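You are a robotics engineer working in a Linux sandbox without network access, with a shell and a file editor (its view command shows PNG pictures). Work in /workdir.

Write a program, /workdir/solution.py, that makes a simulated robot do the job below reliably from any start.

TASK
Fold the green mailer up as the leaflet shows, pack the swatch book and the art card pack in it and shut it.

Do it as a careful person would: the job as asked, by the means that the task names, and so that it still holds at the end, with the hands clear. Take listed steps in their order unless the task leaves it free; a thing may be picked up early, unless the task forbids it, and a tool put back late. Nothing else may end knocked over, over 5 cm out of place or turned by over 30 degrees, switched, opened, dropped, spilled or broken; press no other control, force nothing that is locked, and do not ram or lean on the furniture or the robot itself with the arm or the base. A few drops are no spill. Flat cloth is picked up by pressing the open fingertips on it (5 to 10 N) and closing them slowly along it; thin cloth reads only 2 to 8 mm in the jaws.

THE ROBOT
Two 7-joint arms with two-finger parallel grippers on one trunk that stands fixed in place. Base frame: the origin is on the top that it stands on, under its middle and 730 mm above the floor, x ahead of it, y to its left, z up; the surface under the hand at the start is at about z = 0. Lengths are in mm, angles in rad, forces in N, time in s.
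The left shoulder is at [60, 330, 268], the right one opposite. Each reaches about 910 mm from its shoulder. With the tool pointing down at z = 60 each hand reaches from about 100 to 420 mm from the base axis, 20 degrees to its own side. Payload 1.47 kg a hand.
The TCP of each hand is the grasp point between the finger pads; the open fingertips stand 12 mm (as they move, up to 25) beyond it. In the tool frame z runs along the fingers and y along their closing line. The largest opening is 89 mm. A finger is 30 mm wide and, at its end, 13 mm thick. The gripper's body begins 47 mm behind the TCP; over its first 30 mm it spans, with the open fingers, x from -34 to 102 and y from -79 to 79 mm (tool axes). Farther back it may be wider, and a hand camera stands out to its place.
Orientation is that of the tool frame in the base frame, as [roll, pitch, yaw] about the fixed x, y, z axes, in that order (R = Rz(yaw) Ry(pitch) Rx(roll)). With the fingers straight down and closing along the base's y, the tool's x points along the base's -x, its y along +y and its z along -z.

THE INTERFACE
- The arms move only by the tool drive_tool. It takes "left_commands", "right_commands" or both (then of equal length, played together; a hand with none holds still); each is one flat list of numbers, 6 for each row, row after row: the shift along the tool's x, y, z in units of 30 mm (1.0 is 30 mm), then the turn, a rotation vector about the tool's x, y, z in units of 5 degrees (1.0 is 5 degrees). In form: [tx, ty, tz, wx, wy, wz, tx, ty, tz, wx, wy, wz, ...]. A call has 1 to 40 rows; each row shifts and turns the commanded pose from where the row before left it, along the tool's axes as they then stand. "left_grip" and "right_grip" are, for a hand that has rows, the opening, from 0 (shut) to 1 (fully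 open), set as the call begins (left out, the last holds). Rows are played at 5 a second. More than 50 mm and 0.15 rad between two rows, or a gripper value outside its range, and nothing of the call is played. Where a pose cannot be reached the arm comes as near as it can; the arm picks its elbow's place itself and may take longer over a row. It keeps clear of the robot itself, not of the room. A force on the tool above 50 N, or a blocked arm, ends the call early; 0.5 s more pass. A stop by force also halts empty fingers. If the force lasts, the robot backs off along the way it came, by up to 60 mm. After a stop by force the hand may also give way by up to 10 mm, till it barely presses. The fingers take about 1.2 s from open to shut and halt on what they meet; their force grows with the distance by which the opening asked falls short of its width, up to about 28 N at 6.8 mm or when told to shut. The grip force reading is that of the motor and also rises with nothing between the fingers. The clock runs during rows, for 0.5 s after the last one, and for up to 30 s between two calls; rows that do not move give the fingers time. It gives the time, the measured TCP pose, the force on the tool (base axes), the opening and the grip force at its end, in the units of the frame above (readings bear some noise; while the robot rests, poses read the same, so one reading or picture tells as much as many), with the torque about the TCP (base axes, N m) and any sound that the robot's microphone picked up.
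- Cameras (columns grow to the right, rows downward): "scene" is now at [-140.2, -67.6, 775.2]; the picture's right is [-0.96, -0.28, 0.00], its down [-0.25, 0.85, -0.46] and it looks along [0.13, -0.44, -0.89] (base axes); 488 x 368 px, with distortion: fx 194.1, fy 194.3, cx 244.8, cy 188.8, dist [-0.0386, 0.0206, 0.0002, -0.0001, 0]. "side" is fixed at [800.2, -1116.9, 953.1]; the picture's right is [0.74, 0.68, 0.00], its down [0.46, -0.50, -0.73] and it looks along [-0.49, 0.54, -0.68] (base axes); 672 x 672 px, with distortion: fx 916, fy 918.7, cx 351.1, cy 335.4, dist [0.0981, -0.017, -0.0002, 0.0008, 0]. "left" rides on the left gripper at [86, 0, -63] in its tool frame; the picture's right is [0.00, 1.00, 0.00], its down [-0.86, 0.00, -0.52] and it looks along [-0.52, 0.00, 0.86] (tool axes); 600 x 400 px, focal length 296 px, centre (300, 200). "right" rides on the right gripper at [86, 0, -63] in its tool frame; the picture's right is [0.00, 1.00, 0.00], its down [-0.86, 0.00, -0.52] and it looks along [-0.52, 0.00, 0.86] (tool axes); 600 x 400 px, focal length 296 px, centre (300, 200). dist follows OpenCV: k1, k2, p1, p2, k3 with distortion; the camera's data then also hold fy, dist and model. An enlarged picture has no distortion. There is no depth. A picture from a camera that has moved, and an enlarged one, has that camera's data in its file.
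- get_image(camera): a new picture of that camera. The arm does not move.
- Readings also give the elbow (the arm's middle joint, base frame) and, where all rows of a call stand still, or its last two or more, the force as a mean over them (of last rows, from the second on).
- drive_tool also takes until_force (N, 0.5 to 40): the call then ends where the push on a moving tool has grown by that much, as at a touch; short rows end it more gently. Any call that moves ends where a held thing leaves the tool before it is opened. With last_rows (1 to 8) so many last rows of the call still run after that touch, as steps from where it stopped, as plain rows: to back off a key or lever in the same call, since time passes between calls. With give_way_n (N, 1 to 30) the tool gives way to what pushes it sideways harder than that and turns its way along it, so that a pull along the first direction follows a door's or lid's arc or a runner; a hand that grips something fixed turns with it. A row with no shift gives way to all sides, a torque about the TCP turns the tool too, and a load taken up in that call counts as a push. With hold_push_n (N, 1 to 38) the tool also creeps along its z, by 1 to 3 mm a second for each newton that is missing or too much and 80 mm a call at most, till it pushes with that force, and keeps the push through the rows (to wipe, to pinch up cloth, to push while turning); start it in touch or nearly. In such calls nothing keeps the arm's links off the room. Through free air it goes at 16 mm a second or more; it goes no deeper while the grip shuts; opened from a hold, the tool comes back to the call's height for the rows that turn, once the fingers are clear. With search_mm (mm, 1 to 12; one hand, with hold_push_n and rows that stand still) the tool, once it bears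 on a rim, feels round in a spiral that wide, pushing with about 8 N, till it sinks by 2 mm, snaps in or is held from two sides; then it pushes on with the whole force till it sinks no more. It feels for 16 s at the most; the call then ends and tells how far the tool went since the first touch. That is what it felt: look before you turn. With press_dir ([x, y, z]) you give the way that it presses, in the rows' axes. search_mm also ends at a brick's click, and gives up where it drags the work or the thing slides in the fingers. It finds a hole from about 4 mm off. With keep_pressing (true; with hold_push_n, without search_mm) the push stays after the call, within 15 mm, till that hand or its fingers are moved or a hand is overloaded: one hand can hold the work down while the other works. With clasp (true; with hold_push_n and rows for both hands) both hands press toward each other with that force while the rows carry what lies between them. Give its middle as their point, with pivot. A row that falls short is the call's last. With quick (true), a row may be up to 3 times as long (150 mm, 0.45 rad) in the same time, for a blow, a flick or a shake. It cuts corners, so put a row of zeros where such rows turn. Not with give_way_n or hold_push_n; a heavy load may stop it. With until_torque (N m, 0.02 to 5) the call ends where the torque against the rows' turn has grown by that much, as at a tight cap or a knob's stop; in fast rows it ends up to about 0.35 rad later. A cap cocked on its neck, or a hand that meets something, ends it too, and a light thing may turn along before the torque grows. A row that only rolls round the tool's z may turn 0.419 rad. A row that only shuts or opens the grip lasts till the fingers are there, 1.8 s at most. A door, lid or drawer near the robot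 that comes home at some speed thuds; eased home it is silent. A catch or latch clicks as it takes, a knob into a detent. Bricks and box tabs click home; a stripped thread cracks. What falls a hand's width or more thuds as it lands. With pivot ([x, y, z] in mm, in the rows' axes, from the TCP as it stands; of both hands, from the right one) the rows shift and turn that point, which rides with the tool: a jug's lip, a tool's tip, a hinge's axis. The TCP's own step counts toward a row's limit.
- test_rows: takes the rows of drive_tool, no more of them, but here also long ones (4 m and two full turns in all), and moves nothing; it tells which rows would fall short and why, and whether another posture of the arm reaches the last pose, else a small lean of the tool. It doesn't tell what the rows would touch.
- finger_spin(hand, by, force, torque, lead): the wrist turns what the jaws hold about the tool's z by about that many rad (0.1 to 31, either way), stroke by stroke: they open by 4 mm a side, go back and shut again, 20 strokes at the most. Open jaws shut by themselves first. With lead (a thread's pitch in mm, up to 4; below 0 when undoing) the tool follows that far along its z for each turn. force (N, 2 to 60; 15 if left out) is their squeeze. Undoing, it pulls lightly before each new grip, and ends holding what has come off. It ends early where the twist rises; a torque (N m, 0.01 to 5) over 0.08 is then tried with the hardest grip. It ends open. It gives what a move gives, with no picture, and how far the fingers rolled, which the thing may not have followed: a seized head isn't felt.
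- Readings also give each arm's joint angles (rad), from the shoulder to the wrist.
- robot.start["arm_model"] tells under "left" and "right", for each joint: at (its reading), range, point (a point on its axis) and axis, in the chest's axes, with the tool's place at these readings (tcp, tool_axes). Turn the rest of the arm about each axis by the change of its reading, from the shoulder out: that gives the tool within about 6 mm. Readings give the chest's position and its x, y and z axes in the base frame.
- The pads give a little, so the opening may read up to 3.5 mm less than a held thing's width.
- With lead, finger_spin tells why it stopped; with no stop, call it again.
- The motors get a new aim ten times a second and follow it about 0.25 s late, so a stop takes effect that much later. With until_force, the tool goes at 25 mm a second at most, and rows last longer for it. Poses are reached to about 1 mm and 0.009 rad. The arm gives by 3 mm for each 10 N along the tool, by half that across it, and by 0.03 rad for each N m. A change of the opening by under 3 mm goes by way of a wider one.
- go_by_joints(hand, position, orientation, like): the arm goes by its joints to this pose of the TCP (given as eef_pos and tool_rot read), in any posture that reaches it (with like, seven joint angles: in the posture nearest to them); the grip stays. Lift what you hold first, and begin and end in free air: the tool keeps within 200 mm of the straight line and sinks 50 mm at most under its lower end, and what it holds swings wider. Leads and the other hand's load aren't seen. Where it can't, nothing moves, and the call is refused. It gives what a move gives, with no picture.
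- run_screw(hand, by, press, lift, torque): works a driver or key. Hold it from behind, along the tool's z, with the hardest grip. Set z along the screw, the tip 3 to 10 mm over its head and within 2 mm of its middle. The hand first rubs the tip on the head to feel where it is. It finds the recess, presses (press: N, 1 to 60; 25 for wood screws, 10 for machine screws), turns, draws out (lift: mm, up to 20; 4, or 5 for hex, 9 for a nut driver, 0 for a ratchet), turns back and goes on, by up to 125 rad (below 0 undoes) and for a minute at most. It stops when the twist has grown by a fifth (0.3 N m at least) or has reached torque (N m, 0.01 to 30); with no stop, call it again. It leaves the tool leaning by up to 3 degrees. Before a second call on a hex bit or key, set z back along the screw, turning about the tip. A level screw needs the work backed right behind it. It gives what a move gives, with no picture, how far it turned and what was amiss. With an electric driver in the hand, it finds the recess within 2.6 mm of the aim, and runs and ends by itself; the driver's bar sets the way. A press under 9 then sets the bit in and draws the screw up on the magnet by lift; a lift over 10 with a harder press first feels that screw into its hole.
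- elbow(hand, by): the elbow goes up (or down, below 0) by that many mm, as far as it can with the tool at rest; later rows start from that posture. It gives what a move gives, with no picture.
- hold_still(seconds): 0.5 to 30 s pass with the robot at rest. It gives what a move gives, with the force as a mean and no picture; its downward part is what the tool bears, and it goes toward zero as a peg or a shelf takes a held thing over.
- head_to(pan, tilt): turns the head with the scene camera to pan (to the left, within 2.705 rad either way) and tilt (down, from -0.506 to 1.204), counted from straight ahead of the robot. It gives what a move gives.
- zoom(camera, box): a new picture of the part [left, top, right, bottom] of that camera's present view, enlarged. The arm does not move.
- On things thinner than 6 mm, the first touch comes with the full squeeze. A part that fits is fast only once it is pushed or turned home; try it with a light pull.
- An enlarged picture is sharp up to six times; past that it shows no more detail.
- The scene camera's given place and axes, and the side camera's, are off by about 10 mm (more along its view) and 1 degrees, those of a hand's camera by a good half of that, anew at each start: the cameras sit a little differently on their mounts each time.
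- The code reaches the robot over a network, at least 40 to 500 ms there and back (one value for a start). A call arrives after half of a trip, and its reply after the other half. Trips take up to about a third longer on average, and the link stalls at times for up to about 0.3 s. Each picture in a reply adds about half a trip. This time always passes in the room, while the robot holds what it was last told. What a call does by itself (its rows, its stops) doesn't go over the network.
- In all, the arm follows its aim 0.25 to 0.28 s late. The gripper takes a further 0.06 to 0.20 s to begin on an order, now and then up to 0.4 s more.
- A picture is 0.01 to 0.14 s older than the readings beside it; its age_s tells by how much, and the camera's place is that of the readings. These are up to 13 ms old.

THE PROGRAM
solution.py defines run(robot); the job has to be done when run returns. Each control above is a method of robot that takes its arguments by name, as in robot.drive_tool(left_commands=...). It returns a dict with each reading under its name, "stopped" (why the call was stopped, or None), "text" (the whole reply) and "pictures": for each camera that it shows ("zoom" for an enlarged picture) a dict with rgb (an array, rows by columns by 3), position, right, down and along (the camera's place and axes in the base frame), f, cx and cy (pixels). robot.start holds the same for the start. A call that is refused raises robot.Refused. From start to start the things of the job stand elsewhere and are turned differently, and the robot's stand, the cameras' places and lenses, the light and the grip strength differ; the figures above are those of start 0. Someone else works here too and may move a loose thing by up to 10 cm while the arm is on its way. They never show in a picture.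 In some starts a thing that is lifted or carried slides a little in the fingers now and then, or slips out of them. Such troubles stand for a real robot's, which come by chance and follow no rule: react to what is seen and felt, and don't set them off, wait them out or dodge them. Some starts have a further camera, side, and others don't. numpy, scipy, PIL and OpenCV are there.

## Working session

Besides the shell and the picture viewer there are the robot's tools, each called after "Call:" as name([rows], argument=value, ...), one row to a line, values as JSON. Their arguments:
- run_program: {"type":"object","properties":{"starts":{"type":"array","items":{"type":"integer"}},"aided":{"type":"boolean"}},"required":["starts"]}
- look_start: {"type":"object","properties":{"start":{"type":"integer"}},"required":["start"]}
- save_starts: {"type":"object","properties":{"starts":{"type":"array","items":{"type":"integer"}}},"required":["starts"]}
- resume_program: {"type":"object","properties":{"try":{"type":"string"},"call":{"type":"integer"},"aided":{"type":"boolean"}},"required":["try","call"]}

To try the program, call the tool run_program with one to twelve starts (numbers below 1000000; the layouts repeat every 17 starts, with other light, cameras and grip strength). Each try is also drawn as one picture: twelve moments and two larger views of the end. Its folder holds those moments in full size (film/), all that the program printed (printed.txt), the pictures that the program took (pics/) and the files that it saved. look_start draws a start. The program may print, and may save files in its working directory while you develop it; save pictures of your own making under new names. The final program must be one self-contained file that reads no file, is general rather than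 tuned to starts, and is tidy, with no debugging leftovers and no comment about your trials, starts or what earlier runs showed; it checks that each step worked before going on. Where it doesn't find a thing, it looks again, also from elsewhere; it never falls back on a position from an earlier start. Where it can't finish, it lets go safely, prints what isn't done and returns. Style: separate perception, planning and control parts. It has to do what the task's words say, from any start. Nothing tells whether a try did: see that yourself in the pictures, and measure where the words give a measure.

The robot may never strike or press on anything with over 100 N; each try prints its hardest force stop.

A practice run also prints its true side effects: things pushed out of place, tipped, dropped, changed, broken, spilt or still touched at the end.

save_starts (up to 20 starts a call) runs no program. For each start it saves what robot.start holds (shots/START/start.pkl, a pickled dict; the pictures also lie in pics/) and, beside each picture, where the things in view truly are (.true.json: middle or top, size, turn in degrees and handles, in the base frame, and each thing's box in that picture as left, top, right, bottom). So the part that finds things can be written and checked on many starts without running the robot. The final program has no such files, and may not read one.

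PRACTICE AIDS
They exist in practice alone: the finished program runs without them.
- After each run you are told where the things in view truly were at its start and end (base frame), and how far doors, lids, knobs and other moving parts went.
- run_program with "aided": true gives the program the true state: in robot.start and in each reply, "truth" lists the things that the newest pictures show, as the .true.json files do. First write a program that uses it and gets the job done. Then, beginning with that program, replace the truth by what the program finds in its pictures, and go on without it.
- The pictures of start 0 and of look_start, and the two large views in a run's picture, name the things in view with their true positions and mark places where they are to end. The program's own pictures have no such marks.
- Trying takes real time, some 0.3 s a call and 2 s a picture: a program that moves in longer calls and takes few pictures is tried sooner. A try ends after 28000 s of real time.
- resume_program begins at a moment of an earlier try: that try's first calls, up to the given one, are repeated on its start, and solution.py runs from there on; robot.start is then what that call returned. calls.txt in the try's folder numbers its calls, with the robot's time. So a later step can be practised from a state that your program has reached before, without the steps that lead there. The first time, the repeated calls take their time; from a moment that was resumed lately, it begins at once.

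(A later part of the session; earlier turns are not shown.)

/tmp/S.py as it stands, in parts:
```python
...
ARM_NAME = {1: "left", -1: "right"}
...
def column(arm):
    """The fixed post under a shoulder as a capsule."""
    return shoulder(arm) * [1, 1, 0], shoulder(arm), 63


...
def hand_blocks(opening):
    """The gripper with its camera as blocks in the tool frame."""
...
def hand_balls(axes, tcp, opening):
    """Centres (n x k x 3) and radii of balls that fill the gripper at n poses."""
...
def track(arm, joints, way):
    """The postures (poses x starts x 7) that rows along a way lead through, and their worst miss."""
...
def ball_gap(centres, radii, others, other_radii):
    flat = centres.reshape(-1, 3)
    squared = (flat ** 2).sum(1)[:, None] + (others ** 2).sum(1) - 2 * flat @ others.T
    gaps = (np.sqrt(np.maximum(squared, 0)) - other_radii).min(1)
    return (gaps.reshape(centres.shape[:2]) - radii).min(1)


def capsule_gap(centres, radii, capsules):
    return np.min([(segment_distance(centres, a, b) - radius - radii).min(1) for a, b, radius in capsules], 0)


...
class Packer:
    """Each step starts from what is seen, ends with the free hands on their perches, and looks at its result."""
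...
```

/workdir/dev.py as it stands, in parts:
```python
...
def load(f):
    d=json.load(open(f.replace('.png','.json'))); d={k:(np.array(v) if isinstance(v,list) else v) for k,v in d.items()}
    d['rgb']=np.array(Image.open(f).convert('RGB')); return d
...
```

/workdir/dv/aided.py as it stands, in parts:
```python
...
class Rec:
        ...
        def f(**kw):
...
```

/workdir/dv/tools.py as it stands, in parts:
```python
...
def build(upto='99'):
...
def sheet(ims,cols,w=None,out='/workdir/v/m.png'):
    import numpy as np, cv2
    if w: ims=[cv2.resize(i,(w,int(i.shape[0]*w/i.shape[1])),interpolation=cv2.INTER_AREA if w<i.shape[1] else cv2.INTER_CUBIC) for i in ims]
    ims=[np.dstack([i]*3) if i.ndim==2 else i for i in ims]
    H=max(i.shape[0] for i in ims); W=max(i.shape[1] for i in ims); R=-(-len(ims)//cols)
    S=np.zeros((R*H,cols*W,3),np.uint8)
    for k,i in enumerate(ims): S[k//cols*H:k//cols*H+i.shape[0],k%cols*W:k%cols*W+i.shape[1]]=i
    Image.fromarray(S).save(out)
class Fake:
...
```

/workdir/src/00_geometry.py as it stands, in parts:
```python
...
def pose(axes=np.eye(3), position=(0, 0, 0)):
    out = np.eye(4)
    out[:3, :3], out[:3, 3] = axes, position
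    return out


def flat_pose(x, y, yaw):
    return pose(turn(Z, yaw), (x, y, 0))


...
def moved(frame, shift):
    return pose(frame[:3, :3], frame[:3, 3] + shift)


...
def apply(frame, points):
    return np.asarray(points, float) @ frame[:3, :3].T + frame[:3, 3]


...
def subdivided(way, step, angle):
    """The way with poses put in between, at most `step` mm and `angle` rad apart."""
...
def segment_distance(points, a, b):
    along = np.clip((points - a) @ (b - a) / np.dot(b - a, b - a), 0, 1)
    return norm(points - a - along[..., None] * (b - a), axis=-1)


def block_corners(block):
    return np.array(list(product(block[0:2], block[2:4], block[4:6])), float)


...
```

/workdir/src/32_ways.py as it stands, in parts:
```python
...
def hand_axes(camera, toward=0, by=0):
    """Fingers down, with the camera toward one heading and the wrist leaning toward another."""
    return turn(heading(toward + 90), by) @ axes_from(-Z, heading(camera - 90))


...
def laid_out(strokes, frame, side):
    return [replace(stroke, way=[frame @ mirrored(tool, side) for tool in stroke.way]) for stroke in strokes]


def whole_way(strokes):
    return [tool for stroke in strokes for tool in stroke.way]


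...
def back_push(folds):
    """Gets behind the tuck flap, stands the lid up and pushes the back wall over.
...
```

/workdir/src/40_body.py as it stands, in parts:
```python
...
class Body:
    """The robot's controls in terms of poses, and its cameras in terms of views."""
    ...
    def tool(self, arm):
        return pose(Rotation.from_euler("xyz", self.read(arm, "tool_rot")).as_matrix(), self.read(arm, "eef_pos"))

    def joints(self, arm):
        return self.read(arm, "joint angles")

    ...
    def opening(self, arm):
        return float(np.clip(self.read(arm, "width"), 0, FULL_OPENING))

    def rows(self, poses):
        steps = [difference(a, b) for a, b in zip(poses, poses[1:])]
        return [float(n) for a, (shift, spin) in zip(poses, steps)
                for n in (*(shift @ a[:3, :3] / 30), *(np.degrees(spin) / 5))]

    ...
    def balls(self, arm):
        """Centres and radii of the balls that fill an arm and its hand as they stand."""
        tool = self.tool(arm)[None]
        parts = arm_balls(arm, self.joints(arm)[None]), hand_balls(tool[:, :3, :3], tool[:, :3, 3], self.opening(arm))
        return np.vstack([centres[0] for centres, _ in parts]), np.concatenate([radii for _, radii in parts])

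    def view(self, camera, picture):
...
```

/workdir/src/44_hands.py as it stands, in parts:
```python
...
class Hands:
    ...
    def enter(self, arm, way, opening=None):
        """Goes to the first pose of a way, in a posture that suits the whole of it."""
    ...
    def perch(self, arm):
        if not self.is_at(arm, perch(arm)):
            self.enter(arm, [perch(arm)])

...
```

Call:
run_program(starts=[6,0,5,15], aided=true)

```text
start 6: the program ran to its end; ended at 263 s after 136 calls; force stops 0; side effects: mailer flap is still touched; mailer left inner is still touched; picture: runs/071_start6/film.png
truly, at the start (base frame, mm): green mailer middle [265.0, -9.0, 2.0], turned 92.0 degrees; swatch book middle [246.0, -392.0, 9.0], turned 88.0 degrees; green mailer inside top [261.0, -9.0, 3.0], turned 92.0 degrees; art card pack middle [262.0, 266.0, 9.0], turned 38.0 degrees; green mailer right front ear middle [344.0, 104.0, 2.0], turned to -0.0 degrees (shut 90.0, open 0.0); green mailer front wall middle [349.0, -5.0, 2.0], turned to -0.0 degrees (shut 90.0, open 0.0); green mailer right outer wall middle [260.0, 110.0, 2.0], turned to -0.0 degrees (shut 90.0, open 0.0); green mailer right wall top middle [259.0, 144.0, 2.0], turned to 0.0 degrees (shut 90.0, open 0.0); green mailer right inner wall middle [257.0, 177.0, 2.0], turned to 0.0 degrees (shut 90.0, open 0.0); green mailer left front ear middle [353.0, -114.0, 2.0], turned to -0.0 degrees (shut 90.0, open 0.0); green mailer left inner wall middle [273.0, -195.0, 2.0], turned to 0.0 degrees (shut 90.0, open 0.0); green mailer right back ear middle [178.0, 96.0, 2.0], turned to 0.0 degrees (shut 90.0, open 0.0); green mailer left wall top middle [272.0, -161.0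, 2.0], turned to 0.0 degrees (shut 90.0, open 0.0); green mailer back wall middle [181.0, -12.0, 2.0], turned to -0.0 degrees (shut 90.0, open 0.0); green mailer left outer wall middle [271.0, -128.0, 2.0], turned to -0.0 degrees (shut 90.0, open 0.0); green mailer left back ear middle [187.0, -121.0, 2.0], turned to 0.0 degrees (shut 90.0, open 0.0)
truly, at the end (base frame, mm): green mailer middle [263.0, -120.0, 2.0], turned 90.0 degrees; swatch book middle [254.0, -395.0, 9.0], turned -180.0 degrees; green mailer inside top [259.0, -120.0, 3.0], turned 90.0 degrees; art card pack middle [254.0, 290.0, 9.0], turned 0.0 degrees; green mailer left inner wall middle [262.0, -306.0, 1.0], turned to 0.3 degrees (shut 90.0, open 0.0); green mailer tuck flap middle [84.0, -119.0, 148.0], turned to 0.2 degrees (shut 90.0, open 0.0); green mailer left wall top middle [262.0, -272.0, 2.0], turned to -0.2 degrees (shut 90.0, open 0.0); green mailer left outer wall middle [262.0, -239.0, 2.0], turned to -0.0 degrees (shut 90.0, open 0.0); green mailer left front ear middle [338.0, -229.0, 21.0], turned to -0.9 degrees (shut 90.0, open 0.0); green mailer lid middle [134.0, -119.0, 87.0], turned to 2.6 degrees (shut 90.0, open 0.0); green mailer left back ear middle [189.0, -228.0, 23.0], turned to 0.2 degrees (shut 90.0, open 0.0); green mailer left lid wing middle [134.0, -219.0, 87.0], turned to 0.2 degrees (shut 90.0, open 0.0); green mailer right lid wing middle [135.0, -20.0, 87.0], turned to 0.4 degrees (shut 90.0, open 0.0); green mailer back wall middle [188.0, -119.0, 24.0], turned to 47.7 degrees (shut 90.0, open 0.0); green mailer front wall middle [339.0, -120.0, 22.0], turned to 43.0 degrees (shut 90.0, open 0.0); green mailer right back ear middle [190.0, -11.0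, 23.0], turned to 0.3 degrees (shut 90.0, open 0.0)
truly, parts that move: green mailer right front ear turns from 90 (shut) to 0 (open) degrees: -0 at the start, -3.3 to -0 on the way, -1 at the end; green mailer front wall turns from 90 (shut) to 0 (open) degrees: -0 at the start, -0 to 136.6 on the way, 43 at the end; green mailer right outer wall turns from 90 (shut) to 0 (open) degrees: -0 at the start, -0 to 0.5 on the way, 0.3 at the end; green mailer right wall top turns from 90 (shut) to 0 (open) degrees: 0 at the start, 0 to 0 on the way, -0 at the end; green mailer right inner wall turns from 90 (shut) to 0 (open) degrees: 0 at the start, 0 to 0 on the way, -0 at the end; green mailer left front ear turns from 90 (shut) to 0 (open) degrees: -0 at the start, -3.3 to -0 on the way, -0.9 at the end; green mailer left inner wall turns from 90 (shut) to 0 (open) degrees: 0 at the start, 0 to 0.3 on the way, 0.3 at the end; green mailer right back ear turns from 90 (shut) to 0 (open) degrees: 0 at the start, 0 to 0.3 on the way, 0.3 at the end
== 5 @116 stand the long walls u F25 (263,-120,90) fr43 ba30 TROUBLE the left hand was stopped again and again
true (264,-120,89) fr43 ba48 li3
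421s 136 calls {'go_by_joints': 110, 'drive_tool': 239, 'head_to': 6, 'get_image': 20, 'zoom': 23}

start 0: the program ran to its end; ended at 53 s after 35 calls; force stops 0; side effects: art cards is still touched; picture: runs/071_start0/film.png
truly, at the start (base frame, mm): green mailer middle [239.0, -383.0, 2.0], turned 114.0 degrees; swatch book middle [101.0, -643.0, 9.0], turned -60.0 degrees; green mailer inside top [235.0, -384.0, 3.0], turned 114.0 degrees; art card pack middle [17.0, -121.0, 9.0], turned 112.0 degrees; green mailer left lid wing middle [125.0, -541.0, 2.0], turned to 0.0 degrees (shut 90.0, open 0.0); green mailer tuck flap middle [13.0, -482.0, 2.0], turned to -0.0 degrees (shut 90.0, open 0.0); green mailer left back ear middle [207.0, -516.0, 2.0], turned to 0.0 degrees (shut 90.0, open 0.0); green mailer lid middle [86.0, -450.0, 2.0], turned to -0.0 degrees (shut 90.0, open 0.0); green mailer right front ear middle [271.0, -250.0, 2.0], turned to -0.0 degrees (shut 90.0, open 0.0); green mailer left inner wall middle [314.0, -553.0, 2.0], turned to 0.0 degrees (shut 90.0, open 0.0); green mailer left wall top middle [301.0, -523.0, 2.0], turned to 0.0 degrees (shut 90.0, open 0.0); green mailer left outer wall middle [287.0, -492.0, 2.0], turned to -0.0 degrees (shut 90.0, open 0.0); green mailer back wall middle [161.0, -417.0, 2.0], turned to -0.0 degrees (shut 90.0, open 0.0); green mailer front wall middle [316.0, -349.0, 2.0], turned to 0.0 degrees (shut 90.0, open 0.0); mailer leaflet middle [-201.0, -443.0, 133.0], turned 88.0 degrees; green mailer right inner wall middle [164.0, -213.0, 2.0], turned to 0.0 degrees (shut 90.0, open 0.0)
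truly, at the end (base frame, mm): green mailer middle [239.0, -383.0, 2.0], turned 114.0 degrees; swatch book middle [101.0, -643.0, 9.0], turned -60.0 degrees; green mailer inside top [235.0, -384.0, 3.0], turned 114.0 degrees; art card pack middle [18.0, -119.0, 157.0], turned 112.0 degrees; green mailer right inner wall middle [164.0, -213.0, 2.0], turned to 0.0 degrees (shut 90.0, open 0.0); green mailer right wall top middle [177.0, -243.0, 2.0], turned to 0.0 degrees (shut 90.0, open 0.0); green mailer right back ear middle [119.0, -317.0, 2.0], turned to 0.0 degrees (shut 90.0, open 0.0); green mailer right outer wall middle [191.0, -274.0, 2.0], turned to -0.0 degrees (shut 90.0, open 0.0); green mailer right lid wing middle [45.0, -360.0, 2.0], turned to 0.0 degrees (shut 90.0, open 0.0); green mailer right front ear middle [271.0, -250.0, 2.0], turned to -0.0 degrees (shut 90.0, open 0.0); green mailer back wall middle [161.0, -417.0, 2.0], turned to -0.0 degrees (shut 90.0, open 0.0); green mailer lid middle [86.0, -450.0, 2.0], turned to -0.0 degrees (shut 90.0, open 0.0); mailer leaflet middle [-201.0, -443.0, 133.0], turned 88.0 degrees; green mailer tuck flap middle [13.0, -482.0, 2.0], turned to -0.0 degrees (shut 90.0, open 0.0); green mailer front wall middle [316.0, -349.0, 2.0], turned to 0.0 degrees (shut 90.0, open 0.0)
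truly, parts that move: green mailer left lid wing turns from 90 (shut) to 0 (open) degrees: 0 at the start, 0 to 0 on the way, 0 at the end; green mailer tuck flap turns from 90 (shut) to 0 (open) degrees: -0 at the start, -0 to -0 on the way, -0 at the end; green mailer left back ear turns from 90 (shut) to 0 (open) degrees: 0 at the start, 0 to 0 on the way, 0 at the end; green mailer lid turns from 90 (shut) to 0 (open) degrees: -0 at the start, -0 to -0 on the way, -0 at the end; green mailer right front ear turns from 90 (shut) to 0 (open) degrees: -0 at the start, -0 to -0 on the way, -0 at the end; green mailer left inner wall turns from 90 (shut) to 0 (open) degrees: 0 at the start, 0 to 0 on the way, 0 at the end; green mailer left wall top turns from 90 (shut) to 0 (open) degrees: 0 at the start, 0 to 0 on the way, 0 at the end; green mailer left outer wall turns from 90 (shut) to 0 (open) degrees: -0 at the start, -0 to -0 on the way, -0 at the end
== 1 @16 put the things aside F1 (239,-383,114)  TROUBLE the left hand was stopped again and again
true (239,-383,114) 
87s 35 calls {'go_by_joints': 16, 'drive_tool': 27, 'head_to': 7, 'get_image': 13, 'zoom': 9}

start 5: the program ran to its end; ended at 321 s after 154 calls; force stops 0; side effects: mailer flap is still touched; mailer left inner is still touched; picture: runs/071_start5/film.png
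truly, at the start (base frame, mm): green mailer middle [178.0, 62.0, 2.0], turned 126.0 degrees; swatch book middle [309.0, 343.0, 9.0], turned -54.0 degrees; green mailer inside top [175.0, 59.0, 3.0], turned 126.0 degrees; art card pack middle [288.0, -306.0, 9.0], turned -143.0 degrees; mailer leaflet middle [491.0, 12.0, 133.0], turned -97.0 degrees; green mailer left inner wall middle [287.0, -89.0, 2.0], turned to 0.0 degrees (shut 90.0, open 0.0); green mailer left front ear middle [309.0, 22.0, 2.0], turned to -0.0 degrees (shut 90.0, open 0.0); green mailer left wall top middle [268.0, -62.0, 2.0], turned to 0.0 degrees (shut 90.0, open 0.0); green mailer left outer wall middle [248.0, -35.0, 2.0], turned to -0.0 degrees (shut 90.0, open 0.0); green mailer front wall middle [246.0, 111.0, 2.0], turned to 0.0 degrees (shut 90.0, open 0.0); green mailer right front ear middle [181.0, 198.0, 2.0], turned to -0.0 degrees (shut 90.0, open 0.0); green mailer left back ear middle [175.0, -75.0, 2.0], turned to 0.0 degrees (shut 90.0, open 0.0); green mailer right outer wall middle [108.0, 158.0, 2.0], turned to -0.0 degrees (shut 90.0, open 0.0); green mailer right wall top middle [88.0, 185.0, 2.0], turned to 0.0 degrees (shut 90.0, open 0.0); green mailer right inner wall middle [69.0, 212.0, 2.0], turned to 0.0 degrees (shut 90.0, open 0.0); green mailer left lid wing middle [100.0, -117.0, 2.0], turned to 0.0 degrees (shut 90.0, open 0.0)
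truly, at the end (base frame, mm): green mailer middle [263.0, -121.0, 2.0], turned 90.0 degrees; swatch book middle [255.0, 365.0, 9.0], turned 180.0 degrees; green mailer inside top [259.0, -121.0, 3.0], turned 90.0 degrees; art card pack middle [255.0, 291.0, 9.0], turned 180.0 degrees; green mailer left inner wall middle [262.0, -307.0, 1.0], turned to 0.3 degrees (shut 90.0, open 0.0); green mailer tuck flap middle [81.0, -120.0, 145.0], turned to 0.1 degrees (shut 90.0, open 0.0); green mailer left wall top middle [262.0, -273.0, 2.0], turned to -0.2 degrees (shut 90.0, open 0.0); green mailer left outer wall middle [263.0, -240.0, 2.0], turned to -0.0 degrees (shut 90.0, open 0.0); green mailer left front ear middle [338.0, -229.0, 21.0], turned to -1.0 degrees (shut 90.0, open 0.0); green mailer lid middle [133.0, -120.0, 86.0], turned to 2.2 degrees (shut 90.0, open 0.0); green mailer left back ear middle [189.0, -229.0, 23.0], turned to 0.6 degrees (shut 90.0, open 0.0); green mailer left lid wing middle [132.0, -220.0, 86.0], turned to 0.5 degrees (shut 90.0, open 0.0); green mailer right lid wing middle [133.0, -21.0, 86.0], turned to 0.5 degrees (shut 90.0, open 0.0); green mailer back wall middle [188.0, -120.0, 24.0], turned to 46.7 degrees (shut 90.0, open 0.0); green mailer front wall middle [339.0, -121.0, 22.0], turned to 42.3 degrees (shut 90.0, open 0.0); green mailer right back ear middle [189.0, -12.0, 23.0], turned to 0.3 degrees (shut 90.0, open 0.0)
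truly, parts that move: green mailer left inner wall turns from 90 (shut) to 0 (open) degrees: 0 at the start, 0 to 0.3 on the way, 0.3 at the end; green mailer left front ear turns from 90 (shut) to 0 (open) degrees: -0 at the start, -3.7 to -0 on the way, -1 at the end; green mailer left wall top turns from 90 (shut) to 0 (open) degrees: 0 at the start, -0.2 to 0 on the way, -0.2 at the end; green mailer left outer wall turns from 90 (shut) to 0 (open) degrees: -0 at the start, -0.1 to 0.7 on the way, -0 at the end; green mailer front wall turns from 90 (shut) to 0 (open) degrees: 0 at the start, 0 to 136.8 on the way, 42.3 at the end; green mailer right front ear turns from 90 (shut) to 0 (open) degrees: -0 at the start, -3.7 to -0 on the way, -1 at the end; green mailer left back ear turns from 90 (shut) to 0 (open) degrees: 0 at the start, 0 to 0.6 on the way, 0.6 at the end; green mailer right outer wall turns from 90 (shut) to 0 (open) degrees: -0 at the start, -0 to 0.4 on the way, 0.1 at the end
== 5 @135 stand the long walls u F26 (263,-121,90) fr42 ba31 TROUBLE the left hand was stopped again and again
true (266,-121,89) fr42 ba47 li2
491s 154 calls {'go_by_joints': 115, 'drive_tool': 281, 'head_to': 6, 'get_image': 25, 'zoom': 35}

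start 15: the program ran to its end; ended at 105 s after 57 calls; force stops 1, the hardest at 50 N; side effects: mailer is still touched; picture: runs/071_start15/film.png
truly, at the start (base frame, mm): green mailer middle [228.0, 437.0, 2.0], turned 77.0 degrees; swatch book middle [38.0, 677.0, 9.0], turned -161.0 degrees; green mailer inside top [224.0, 438.0, 3.0], turned 77.0 degrees; art card pack middle [88.0, 101.0, 9.0], turned 91.0 degrees; green mailer right lid wing middle [88.0, 572.0, 2.0], turned to 0.0 degrees (shut 90.0, open 0.0); green mailer right back ear middle [172.0, 562.0, 2.0], turned to 0.0 degrees (shut 90.0, open 0.0); green mailer left front ear middle [284.0, 312.0, 2.0], turned to -0.0 degrees (shut 90.0, open 0.0); green mailer right inner wall middle [271.0, 618.0, 2.0], turned to 0.0 degrees (shut 90.0, open 0.0); green mailer right wall top middle [263.0, 586.0, 2.0], turned to 0.0 degrees (shut 90.0, open 0.0); green mailer tuck flap middle [-12.0, 494.0, 2.0], turned to -0.0 degrees (shut 90.0, open 0.0); green mailer lid middle [65.0, 475.0, 2.0], turned to -0.0 degrees (shut 90.0, open 0.0); green mailer right outer wall middle [256.0, 553.0, 2.0], turned to -0.0 degrees (shut 90.0, open 0.0); green mailer left inner wall middle [185.0, 256.0, 2.0], turned to 0.0 degrees (shut 90.0, open 0.0); green mailer left wall top middle [193.0, 288.0, 2.0], turned to 0.0 degrees (shut 90.0, open 0.0); green mailer back wall middle [146.0, 456.0, 2.0], turned to -0.0 degrees (shut 90.0, open 0.0)
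truly, at the end (base frame, mm): green mailer middle [243.0, 244.0, 2.0], turned 66.0 degrees; swatch book middle [38.0, 677.0, 9.0], turned -161.0 degrees; green mailer inside top [239.0, 246.0, 3.0], turned 66.0 degrees; art card pack middle [255.0, -334.0, 9.0], turned 179.0 degrees; green mailer front wall middle [319.0, 210.0, 2.0], turned to 0.2 degrees (shut 90.0, open 0.0); green mailer left outer wall middle [194.0, 135.0, 2.0], turned to 0.1 degrees (shut 90.0, open 0.0); green mailer back wall middle [165.0, 279.0, 2.0], turned to 0.0 degrees (shut 90.0, open 0.0); green mailer left front ear middle [274.0, 111.0, 2.0], turned to 0.3 degrees (shut 90.0, open 0.0); green mailer left wall top middle [180.0, 105.0, 2.0], turned to 0.0 degrees (shut 90.0, open 0.0); green mailer left back ear middle [122.0, 179.0, 2.0], turned to 0.3 degrees (shut 90.0, open 0.0); green mailer right outer wall middle [291.0, 353.0, 2.0], turned to 0.1 degrees (shut 90.0, open 0.0); green mailer left inner wall middle [166.0, 74.0, 2.0], turned to 0.0 degrees (shut 90.0, open 0.0); green mailer right front ear middle [363.0, 309.0, 2.0], turned to 0.0 degrees (shut 90.0, open 0.0); green mailer right back ear middle [211.0, 377.0, 2.0], turned to 0.2 degrees (shut 90.0, open 0.0); green mailer lid middle [90.0, 313.0, 2.0], turned to -0.0 degrees (shut 90.0, open 0.0); green mailer right wall top middle [305.0, 384.0, 2.0], turned to 0.0 degrees (shut 90.0, open 0.0)
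truly, parts that move: green mailer right lid wing turns from 90 (shut) to 0 (open) degrees: 0 at the start, 0 to 0.1 on the way, 0.1 at the end; green mailer right back ear turns from 90 (shut) to 0 (open) degrees: 0 at the start, 0 to 0.2 on the way, 0.2 at the end; green mailer left front ear turns from 90 (shut) to 0 (open) degrees: -0 at the start, -0 to 0.3 on the way, 0.3 at the end; green mailer right inner wall turns from 90 (shut) to 0 (open) degrees: 0 at the start, 0 to 0 on the way, 0 at the end; green mailer right wall top turns from 90 (shut) to 0 (open) degrees: 0 at the start, 0 to 0 on the way, 0 at the end; green mailer tuck flap turns from 90 (shut) to 0 (open) degrees: -0 at the start, -0 to -0 on the way, -0 at the end; green mailer lid turns from 90 (shut) to 0 (open) degrees: -0 at the start, -0 to -0 on the way, -0 at the end; green mailer right outer wall turns from 90 (shut) to 0 (open) degrees: -0 at the start, -0 to 0.1 on the way, 0.1 at the end
== 2 @34 bring the blank before F10 (239,317,70)  TROUBLE stopped in row 17 (left hand): the force on the tool passed its limit at 50 N (the readings are from after the stop); the commanded pose is now the measured one
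true (243,244,66) 
159s 57 calls {'go_by_joints': 30, 'drive_tool': 73, 'head_to': 8, 'get_image': 19, 'zoom': 16}
```

```bash
cd /workdir; for d in $(ls -d runs/071*); do echo $d; grep "^==" $d/log.txt; tail -4 $d/log.txt | head -3 | cut -c1-220; done
```

```text
runs/071_start0
== 0 @0 find the mailer and th F2 (239,-383,114)  
== 1 @16 put the things aside F1 (239,-383,114)  TROUBLE the left hand was stopped again and again
30 put the things drive l p[19, -116, 180] w55 F[-1, 0, 0][-1, 1, -1]  left hand out of reach, approached as far as the arm can: row 1 (row 1: the arm would meet the other arm; short by 1.0 mm and 0.07 rad)
31 put the things drive l p[19, -116, 180] w55 F[1, 0, -1][0, 0, 0]  left hand out of reach, approached as far as the arm can: row 1 (row 1: the arm would meet the other arm; short by 0.0 mm and 0.07 rad)
32 put the things drive l p[19, -116, 180] w55 F[1, 0, 0][-1, 0, 0]  left hand out of reach, approached as far as the arm can: row 1 (row 1: the arm would meet the other arm; short by 0.0 mm and 0.07 rad)
runs/071_start15
== 0 @0 find the mailer and th F2 (228,437,77)  
== 1 @16 put the things aside F2 (228,437,77)  
== 2 @34 bring the blank before F10 (239,317,70)  TROUBLE stopped in row 17 (left hand): the force on the tool passed its limit at 50 N (the readings are from after the stop); the commanded pose is now the measured one
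52 bring the blan drive l p[247, 387, 30] w0 F[1, 0, 1][0, -1, 0] stopped in row 5 (left hand): the force on the tool changed  
53 bring the blan drive l p[247, 387, 30] w0 F[-1, -1, 8][0, 0, 0]  
54 bring the blan drive l p[241, 211, 30] w0 F[1, 1, 2][0, 0, -1] stopped in row 17 (left hand): the force on the tool passed  
runs/071_start5
== 0 @0 find the mailer and th F1 (178,62,126)  
== 1 @15 put the things aside F2 (178,62,126)  
== 2 @56 bring the blank before F5 (211,33,124)  
== 3 @80 raise the front wall F32 (209,32,123) fr71 
== 4 @108 crease the back wall F21 (263,-121,90) fr42 ba31 
== 5 @135 stand the long walls u F26 (263,-121,90) fr42 ba31 TROUBLE the left hand was stopped again and again
149 stand the long drive l p[46, -131, 153] w0 F[0, 1, 0][-4, 2, 25]  left hand out of reach, approached as far as the arm can: row 1 (row 1: the arm would meet the other arm; short by 13.0 mm and 0.0 rad)
150 stand the long drive l p[46, -131, 153] w0 F[0, 0, 0][-3, 3, 26]  left hand out of reach, approached as far as the arm can: row 1 (row 1: the arm would meet the other arm; short by 13.0 mm and 0.0 rad)
151 stand the long drive l p[46, -131, 153] w0 F[0, 0, -1][-3, 3, 25]  left hand out of reach, approached as far as the arm can: row 1 (row 1: the arm would meet the other arm; short by 13.0 mm and 0.0 rad)
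runs/071_start6
== 0 @0 find the mailer and th F1 (265,-9,92)  
== 1 @15 put the things aside F2 (265,-9,92)  
== 2 @52 bring the blank before F6 (231,-24,91)  
== 3 @64 raise the front wall F30 (229,-24,90) fr70 
== 4 @88 crease the back wall F19 (263,-120,90) fr43 ba30 
== 5 @116 stand the long walls u F25 (263,-120,90) fr43 ba30 TROUBLE the left hand was stopped again and again
131 stand the long drive l p[50, -128, 160] w0 F[-1, -1, 0][-2, 3, 25]  left hand out of reach, approached as far as the arm can: row 1 (row 1: the arm would meet the other arm; short by 9.0 mm and 0.0 rad)
132 stand the long drive l p[50, -128, 160] w0 F[0, -1, 0][-3, 1, 25]  left hand out of reach, approached as far as the arm can: row 1 (row 1: the arm would meet the other arm; short by 9.0 mm and 0.0 rad)
133 stand the long drive l p[50, -128, 160] w0 F[0, 0, 0][-2, 3, 24]  left hand out of reach, approached as far as the arm can: row 1 (row 1: the arm would meet the other arm; short by 9.0 mm and 0.0 rad)
```

```bash
cd /workdir; export OMP_NUM_THREADS=1 OPENBLAS_NUM_THREADS=1; cat >> dv/tools.py <<'E'
def rec(run):
    import glob
    return pickle.load(open(glob.glob(f'/workdir/runs/{run}/rec.pkl')[0],'rb'))
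def rviews(S,R,idx,mounts=None):
    import cv2
    out=[]; b=None
    for i in idx:
        v=R['V'][i]; b=b or S.Body(Fake(v['reading'])); b.reading=v['reading']
        if mounts is not None: b.mounts=mounts
        out.append(b.view(v['camera'],{**v['picture'],'rgb':cv2.imdecode(v['picture']['rgb'],1)}))
    return out
E
python3 - <<'E'
import sys; sys.path.insert(0,'dv')
from tools import *
import numpy as np
S=build('59'); ims=[]
for run in ('069_start6','071_start6','071_start5','071_start0'):
    R=rec(run); r=R['V'][-1]['reading']; b=S.Body(Fake(r))
    (c1,r1),(c2,r2)=b.balls(1),b.balls(-1)
    G=np.linalg.norm(c1[:,None]-c2,axis=2)-r1[:,None]-r2
    print(run,len(r1),b.joints(1),b.joints(-1))
    for k in np.argsort(G.ravel())[:3]:
        i,j=np.unravel_index(k,G.shape); print('  ',i,j,G[i,j].round(),c1[i],r1[i],c2[j],r2[j])
    for a,(c,rr) in((1,(c1,r1)),(-1,(c2,r2))):
        for nm,cap in(('mast',S.MAST),('colL',[S.column(1)]),('colR',[S.column(-1)])):
            g=np.min([S.segment_distance(c,p,q)-rad-rr for p,q,rad in cap],0); 
            if nm!='mast' and (nm=='colL')==(a==1): g[:8]=999
            if g.min()<70: print('  ',a,nm,g.argmin(),g.min().round())
        G=np.linalg.norm(c[:,None]-c,axis=2)-rr[:,None]-rr; G=G[:8,18:]; i,j=np.unravel_index(G.argmin(),G.shape); print('   self',a,i,j+18,G.min().round())
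    ims+=[v.rgb.astype(np.uint8) for v in rviews(S,R,[i for i in R['events'][-1]['views'] if R['V'][i]['camera']=='scene'][-1:])]
sheet(ims,2,640)
E
grep "^1[012][0-9] " runs/071_start6/log.txt | cut -c1-200 | head -30;  grep "^[89][0-9] " runs/071_start6/log.txt | cut -c1-200 | tail -8; sed -n 18,32p runs/071_start0/log.txt | cut -c1-200; grep -v == runs/071_start15/log.txt | tail -22 | cut -c1-100
```

```text
069_start6 38 [ 0.17 -0.72  0.67  2.74  0.37  0.86 -2.62] [ 0.13 -0.25  0.58  3.09  0.24 -0.04  2.04]
   37 29 168.0 [281.94  48.95 238.53] 24.0 [ 287.56 -144.63  142.96] 24.0
   37 25 170.0 [281.94  48.95 238.53] 24.0 [ 264.48 -191.    213.34] 48.0
   37 26 172.0 [281.94  48.95 238.53] 24.0 [ 275.79 -187.92  179.09] 48.0
   self 1 0 20 120.0
   -1 colR 18 42.0
   self -1 0 21 29.0
071_start6 38 [ 0.18  0.54  1.55  2.16 -0.63  1.06 -1.08] [-0.1  -0.29  0.22  3.01  0.15  0.56  1.54]
   37 0 8.0 [  49.27 -190.3   222.4 ] 24.0 [  67.56 -255.38  268.  ] 50.0
   27 0 30.0 [  50.34 -128.49  265.4 ] 48.0 [  67.56 -255.38  268.  ] 50.0
   26 0 34.0 [  50.26 -128.47  301.6 ] 48.0 [  67.56 -255.38  268.  ] 50.0
   1 mast 34 52.0
   1 colR 37 53.0
   self 1 0 21 234.0
   -1 colR 20 65.0
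   self -1 0 21 73.0
071_start5 38 [ 0.22  0.54  1.51  2.15 -0.64  1.05 -1.08] [-0.1  -0.28  0.2   3.    0.13  0.57  1.55]
   37 0 11.0 [  45.68 -192.79  214.9 ] 24.0 [  67.34 -255.36  268.  ] 50.0
   27 0 28.0 [  46.44 -131.07  257.96] 48.0 [  67.34 -255.36  268.  ] 50.0
   26 0 31.0 [  46.36 -131.13  294.16] 48.0 [  67.34 -255.36  268.  ] 50.0
   1 mast 34 50.0
   1 colR 37 51.0
   self 1 0 21 234.0
   -1 colR 20 68.0
   self -1 0 21 76.0
071_start0 38 [-0.05  0.54  1.8   2.31 -0.65  0.92  0.97] [-0.43 -0.29  0.26  1.55  0.36  2.11  0.89]
   31 0 5.0 [  57.17 -186.79  264.4 ] 28.0 [  91.47 -261.92  268.  ] 50.0
   31 1 35.0 [  57.17 -186.79  264.4 ] 28.0 [  58.98 -288.21  330.32] 58.0
   30 0 52.0 [  44.98 -151.67  290.36] 20.0 [  91.47 -261.92  268.  ] 50.0
   1 mast 29 33.0
   1 colR 31 52.0
   self 1 0 21 196.0
   self -1 6 34 213.0
100 crease the bac drive l p[188, -56, 30] w0 F[1, 2, 13][1, 0, 1]  
101 crease the bac drive l p[188, -56, 29] w0 F[-1, 1, 16][1, 0, 0]  
102 crease the bac drive l p[188, -56, 29] w0 F[0, 1, 18][0, 0, 0]  
103 crease the bac drive r p[254, -177, 154] w3 F[1, 0, 17][4, -1, 3]  
104 crease the bac drive r p[311, -177, 121] w3 F[-2, 2, 18][4, -2, 3]  
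105 crease the bac drive l p[296, 111, 178] w0 F[0, 0, -1][0, -1, 0]  
106 crease the bac drive r p[338, -177, 49] w3 F[-1, 0, -1][0, 0, 5]  
107 crease the bac drive r p[338, -177, 49] w44 F[0, -1, 0][0, 1, -1]  
108 crease the bac drive r p[374, -185, 130] w44 F[1, 0, 0][0, -1, 0]  
109 crease the bac go_by l p[359, 188, 380] w0 F[0, 0, -1][0, 0, 0]  
110 crease the bac drive l p[359, 188, 380] w0 F[0, 0, 1][1, 0, 0]  
111 crease the bac drive r p[375, -184, 170] w44 F[-1, 0, 0][0, 0, 0]  
112 crease the bac go_by r p[359, -188, 381] w44 F[1, 0, -1][0, 0, 0]  
113 crease the bac drive r p[359, -188, 381] w44 F[0, 0, 0][0, 0, 1]  
117 stand the long go_by r p[349, -306, 152] w44 F[0, 0, -1][0, -1, 0]  
118 stand the long drive r p[349, -305, 137] w0 F[-1, 0, 1][1, 0, 0]  
119 stand the long drive r p[275, -312, 58] w0 F[1, 0, 0][-1, 0, 0]  
120 stand the long drive r p[275, -311, 40] w0 F[1, 1, 1][0, 0, 0]  
121 stand the long drive r p[275, -312, 28] w0 F[0, 0, 1][0, -1, 1] stopped in row 6 (right hand): the force on the tool changed 
122 stand the long drive r p[275, -312, 27] w0 F[1, -1, 0][-1, 2, 14]  
123 stand the long drive r p[275, -312, 27] w0 F[0, 0, 1][-2, -2, 22]  
124 stand the long drive r p[275, -312, 27] w0 F[0, 0, 1][-3, 2, 24]  
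125 stand the long go_by l p[-16, -128, 190] w0 F[0, 0, 0][-2, 2, 24]  
126 stand the long drive l p[-16, -130, 175] w0 F[0, 0, 1][-2, 3, 25]  
127 stand the long drive l p[-17, -129, 94] w0 F[0, 0, 0][-3, 2, 24]  
128 stand the long drive l p[50, -128, 160] w0 F[-1, 0, 1][-3, 2, 25]  left hand out of reach, approached as far as the arm can: row 8 (row 8: the arm would meet the other arm; short by 14.0 mm and 0.
129 stand the long drive l p[50, -128, 160] w0 F[-2, 0, 0][-3, 2, 25]  left hand out of reach, approached as far as the arm can: row 1 (row 1: the arm would meet the other arm; short by 9.0 mm and 0.0
90 crease the bac drive r p[339, -88, 132] w50 F[1, 0, 0][-1, 0, 1]  
91 crease the bac drive r p[292, -80, 47] w50 F[0, 0, 1][0, 0, 0]  
92 crease the bac drive r p[292, -81, 48] w3 F[-1, 1, 0][0, 0, 1]  
93 crease the bac drive r p[335, -176, 49] w3 F[1, 0, 0][-1, 2, 4]  
96 crease the bac go_by l p[273, 79, 172] w0 F[0, 0, 0][0, 0, 5]  
97 crease the bac drive l p[188, -57, 84] w0 F[0, 0, 1][0, 0, 5]  
98 crease the bac drive l p[189, -56, 38] w0 F[0, 0, 0][0, 0, 5]  
99 crease the bac drive l p[188, -56, 30] w0 F[0, 0, 2][1, 0, 0] stopped in row 5 (left hand): the force on the tool changed  
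30 put the things drive l p[19, -116, 180] w55 F[-1, 0, 0][-1, 1, -1]  left hand out of reach, approached as far as the arm can: row 1 (row 1: the arm would meet the other arm; short by 1.0 mm and 0.0
31 put the things drive l p[19, -116, 180] w55 F[1, 0, -1][0, 0, 0]  left hand out of reach, approached as far as the arm can: row 1 (row 1: the arm would meet the other arm; short by 0.0 mm and 0.07 
32 put the things drive l p[19, -116, 180] w55 F[1, 0, 0][-1, 0, 0]  left hand out of reach, approached as far as the arm can: row 1 (row 1: the arm would meet the other arm; short by 0.0 mm and 0.07 
== 1 @16 put the things aside F1 (239,-383,114)  TROUBLE the left hand was stopped again and again
26 put the things drive r p[350, -338, 142] w56 F[0, 0, -1][0, 0, 0]  
28 put the things drive r p[260, -335, 39] w56 F[1, 0, 0][0, 0, 0]  
29 put the things drive r p[260, -334, 35] w55 F[-1, -1, 1][0, -1, 0] stopped in row 3 (right hand):
30 put the things drive r p[260, -334, 35] w67 F[0, 0, 1][0, 0, -1]  
31 put the things drive r p[348, -338, 139] w67 F[0, 0, 0][0, 1, 0]  
33 put the things go_by r p[358, -188, 381] w67 F[1, -1, 0][0, 0, 0]  
34 put the things drive r p[358, -188, 380] w67 F[0, 0, 1][0, 0, 0]  
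35 bring the blan go_by l p[233, 508, 130] w89 F[0, 0, 1][-1, 0, 0]  
36 bring the blan drive l p[233, 508, 97] w0 F[1, 0, 0][0, 0, 0]  
37 bring the blan drive l p[234, 510, 39] w0 F[0, -1, 0][0, -1, 1]  
38 bring the blan drive l p[233, 509, 30] w0 F[1, 1, 1][0, 0, 0] stopped in row 5 (left hand): the f
39 bring the blan drive l p[233, 509, 30] w0 F[0, -2, 7][0, 0, 0]  
40 bring the blan drive l p[231, 274, 30] w0 F[0, 4, 9][1, 0, 0]  
41 bring the blan drive l p[336, 239, 110] w0 F[1, 1, 0][0, 1, 0]  
42 bring the blan go_by l p[359, 188, 381] w0 F[0, -1, 1][0, 0, 1]  
43 bring the blan drive l p[359, 188, 381] w0 F[1, 0, 0][0, 0, 0]  
49 bring the blan go_by l p[247, 388, 130] w0 F[0, 1, 1][0, 1, 0]  
50 bring the blan drive l p[247, 387, 97] w0 F[1, 0, 0][-1, 0, 0]  
51 bring the blan drive l p[247, 387, 39] w0 F[0, 0, 0][0, 0, 0]  
52 bring the blan drive l p[247, 387, 30] w0 F[1, 0, 1][0, -1, 0] stopped in row 5 (left hand): the 
53 bring the blan drive l p[247, 387, 30] w0 F[-1, -1, 8][0, 0, 0]  
54 bring the blan drive l p[241, 211, 30] w0 F[1, 1, 2][0, 0, -1] stopped in row 17 (left hand): the
```

View /workdir/v/m.png

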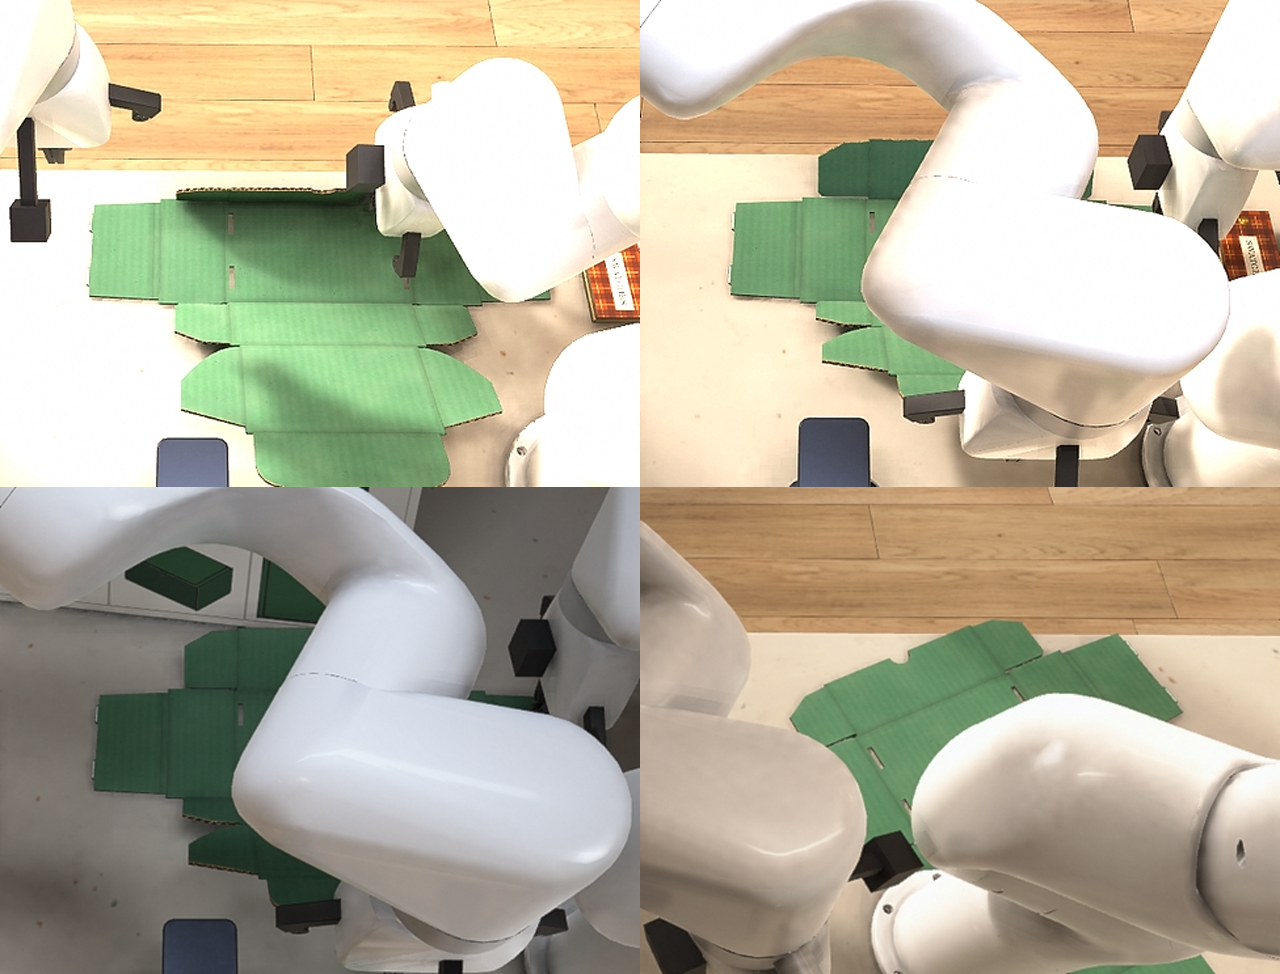

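```bash
cd /workdir; export OMP_NUM_THREADS=1 OPENBLAS_NUM_THREADS=1; python3 - <<'E'
import sys; sys.path.insert(0,'dv')
from tools import *
import numpy as np
S=build('59'); ims=[]
R=rec('071_start15'); r=R['V'][-1]['reading']; b=S.Body(Fake(r)); print(b.joints(1),b.tool(1), r['left_elbow'])
T=b.tool(1); way=[T,S.moved(T,(6,176,0))]
Q,miss=S.track(1,b.joints(1)[None],way); print(Q[:,0])
Q,miss=S.track(1,b.joints(1)[None],[T,S.moved(T,(-2,-70,0))]); print(Q[:,0])
for e in R['events'][-3:]:
    ims+=[v.rgb.astype(np.uint8) for v in rviews(S,R,e['views'])[-3:]]
sheet(ims,3,440)
E
sed -n 50,56p runs/071_start15/calls.txt
```

```text
[ 0.03 -0.29  0.51  2.96  0.5   0.69  0.37] [[  0.93   0.29  -0.24 241.1 ]
 [  0.28  -0.96  -0.06 210.6 ]
 [ -0.25  -0.01  -0.97  30.1 ]
 [  0.     0.     0.     1.  ]] [19.2, 306.1, 560.5]
[[ 0.03 -0.29  0.51  2.96  0.5   0.69  0.37]
 [-0.03 -0.32  0.45  2.99  0.46  0.7   0.29]
 [-0.1  -0.35  0.39  3.01  0.39  0.71  0.22]
 [-0.18 -0.36  0.34  3.03  0.32  0.72  0.15]
 [-0.27 -0.35  0.28  3.02  0.24  0.71  0.08]
 [-0.36 -0.33  0.23  3.01  0.16  0.71  0.01]
 [-0.44 -0.3   0.18  2.99  0.08  0.7  -0.05]]
[[ 0.03 -0.29  0.51  2.96  0.5   0.69  0.37]
 [ 0.06 -0.25  0.55  2.92  0.52  0.67  0.43]
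 [ 0.09 -0.21  0.59  2.89  0.53  0.65  0.49]
 [ 0.1  -0.16  0.64  2.84  0.53  0.64  0.56]]
50 94.3 s drive_tool
51 96.0 s drive_tool
52 97.9 s drive_tool
53 99.0 s drive_tool
54 103.1 s drive_tool
55 103.5 s zoom
56 104.1 s zoom
```

View /workdir/v/m.png

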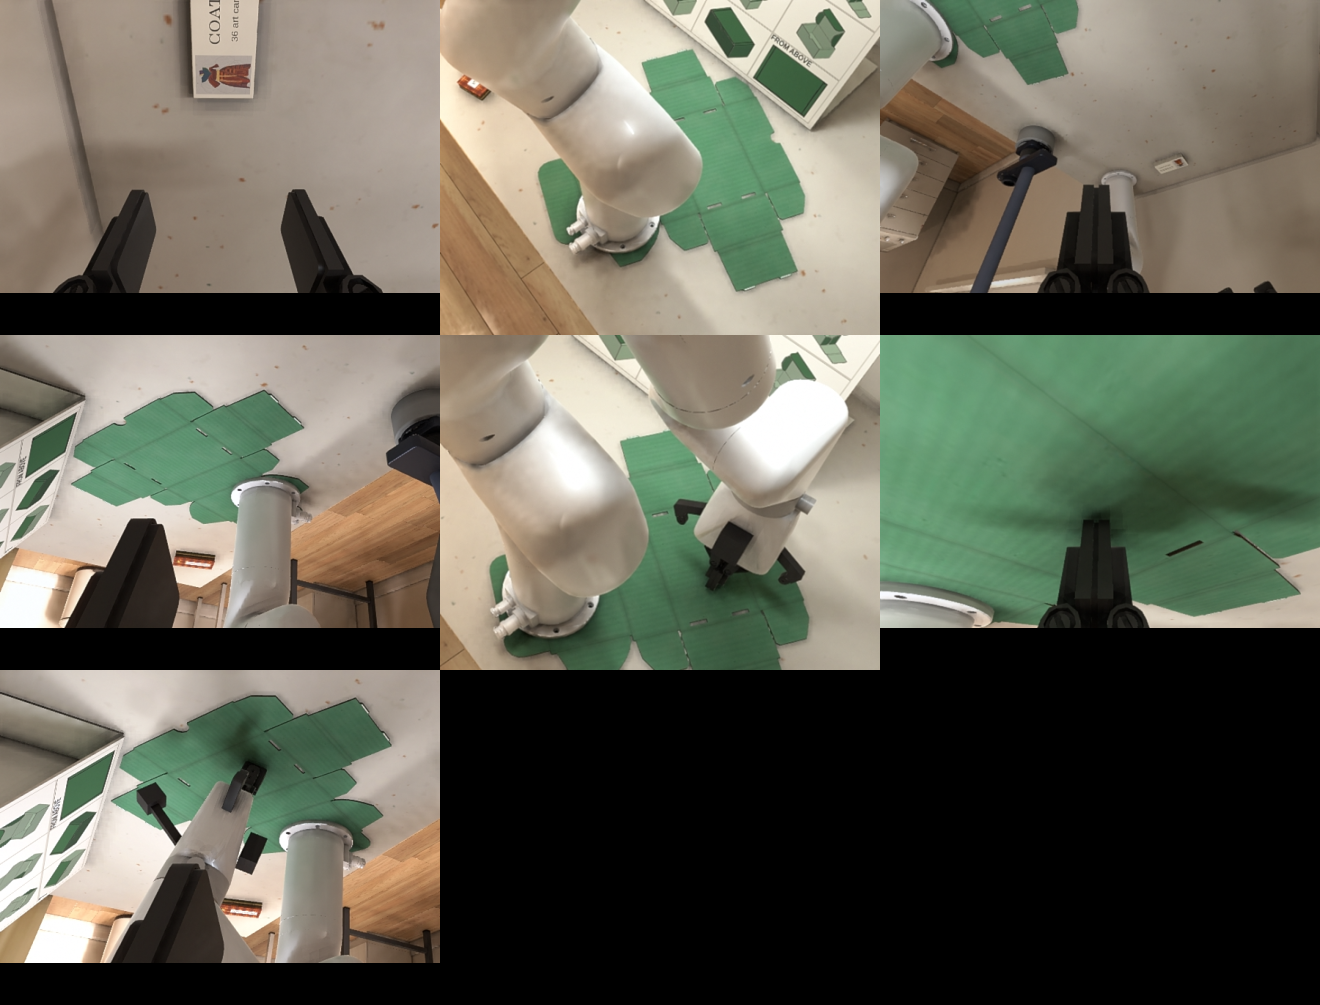

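```bash
cd /workdir; export OMP_NUM_THREADS=1 OPENBLAS_NUM_THREADS=1; python3 - <<'E'
import sys; sys.path.insert(0,'dv')
from tools import *
import numpy as np
S=build('59')
R=rec('071_start6'); r=R['V'][-1]['reading']; b=S.Body(Fake(r)); oc,orr=b.balls(-1)
for cx in (263,280):
  for off in (0,10,20,30):
    F=S.flat_pose(cx,-120+off,90); f=dict.fromkeys(S.FOLDS,0.); f['back']=31
    way=S.whole_way(S.laid_out(sum(S.back_push(f),[]),F,1)); P=np.array(way[:12])
    c,rr=S.hand_balls(P[:,:3,:3],P[:,:3,3],0)
    C=np.array([S.apply(T,np.vstack([S.block_corners(x) for x in S.hand_blocks(0)])) for T in P])
    print(cx,off,'other',S.ball_gap(c,rr,oc,orr).round().astype(int),'mast',S.capsule_gap(C,0,S.MAST).round().astype(int))
E
```

```text
263 0 other [34 76 70 33  5 -4 15 34 22 49 74 77] mast [ 23  23  23  31  57  93 104 127 145 120  95  89]
263 10 other [40 81 75 40 13  5 22 42 31 56 81 83] mast [ 13  13  13  23  52  83  95 120 139 113  86  80]
263 20 other [46 86 80 46 21 15 30 50 40 64 88 90] mast [  3   3   3  16  48  73  86 112 132 106  77  71]
263 30 other [54 91 86 53 30 24 38 59 49 72 96 98] mast [ -7  -7  -7  10  45  64  78 106 126  99  69  62]
280 0 other [21 68 63 28  4  3 27 24 18 47 62 64] mast [ 27  23  25  41  71  96 112 138 158 128 101  96]
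280 10 other [28 73 68 34 12 12 34 33 27 55 70 72] mast [ 18  13  15  35  67  86 103 131 152 121  93  87]
280 20 other [36 78 73 41 21 20 41 42 36 62 78 79] mast [ 10   3   6  29  63  77  95 125 146 114  85  78]
280 30 other [43 84 79 49 29 29 48 51 46 70 86 87] mast [  2  -7  -3  25  57  67  87 118 140 108  77  70]
```

```bash
cd /workdir; export OMP_NUM_THREADS=1 OPENBLAS_NUM_THREADS=1; cat > dv/job_reach.py <<'E'
import pickle,time
def run(robot):
    p=Packer(robot); b,h=p.body,p.hands; rng=np.random.default_rng(1); out=[]; t0=time.time()
    for arm in sorted(ARM_NAME, key=lambda arm: abs(b.tool(arm)[1, 3])): h.perch(arm)
    arm=-1
    for yaw,y0 in((0,-150),(90,-150),(-90,-150),(0,30)):
        T=pose(hand_axes(yaw),(320,y0,140)); h.enter(arm,[T])
        for k in range(60):
            kind=k%3 if y0<0 else 1+k%2
            tgt=[(rng.uniform(150,230),rng.uniform(-480,-200),rng.uniform(25,200)),(rng.uniform(0,80),rng.uniform(-120,120),rng.uniform(25,200)),(rng.uniform(60,200),rng.uniform(200,350),rng.uniform(25,200))][kind]
            G=pose(hand_axes(yaw+rng.uniform(-60,60),rng.uniform(0,360),rng.uniform(0,28)),tgt)
            mid=pose(G[:3,:3],(320,(y0+tgt[1])/2,tgt[2]))
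            W=subdivided([b.aim[arm],mid],48,0.14); W+=subdivided([mid,G],max(9,norm((G-mid)[:3,3])/(40-len(W))+.1),0.14)[1:]
            try: t=robot.test_rows(right_commands=b.rows(W[:41]))['text']
            except robot.Refused as e: t='refused '+str(e)
            out.append(dict(W=W[:41],text=t,q=b.joints(arm),other=b.joints(1),otool=b.tool(1),w=b.opening(arm)))
    pickle.dump(out,open('reach.pkl','wb')); print(time.time()-t0); print(out[0]['text'],out[1]['text'],out[2]['text'])
E
sh mk dv/job_reach.py
```

```text
(no output)
```

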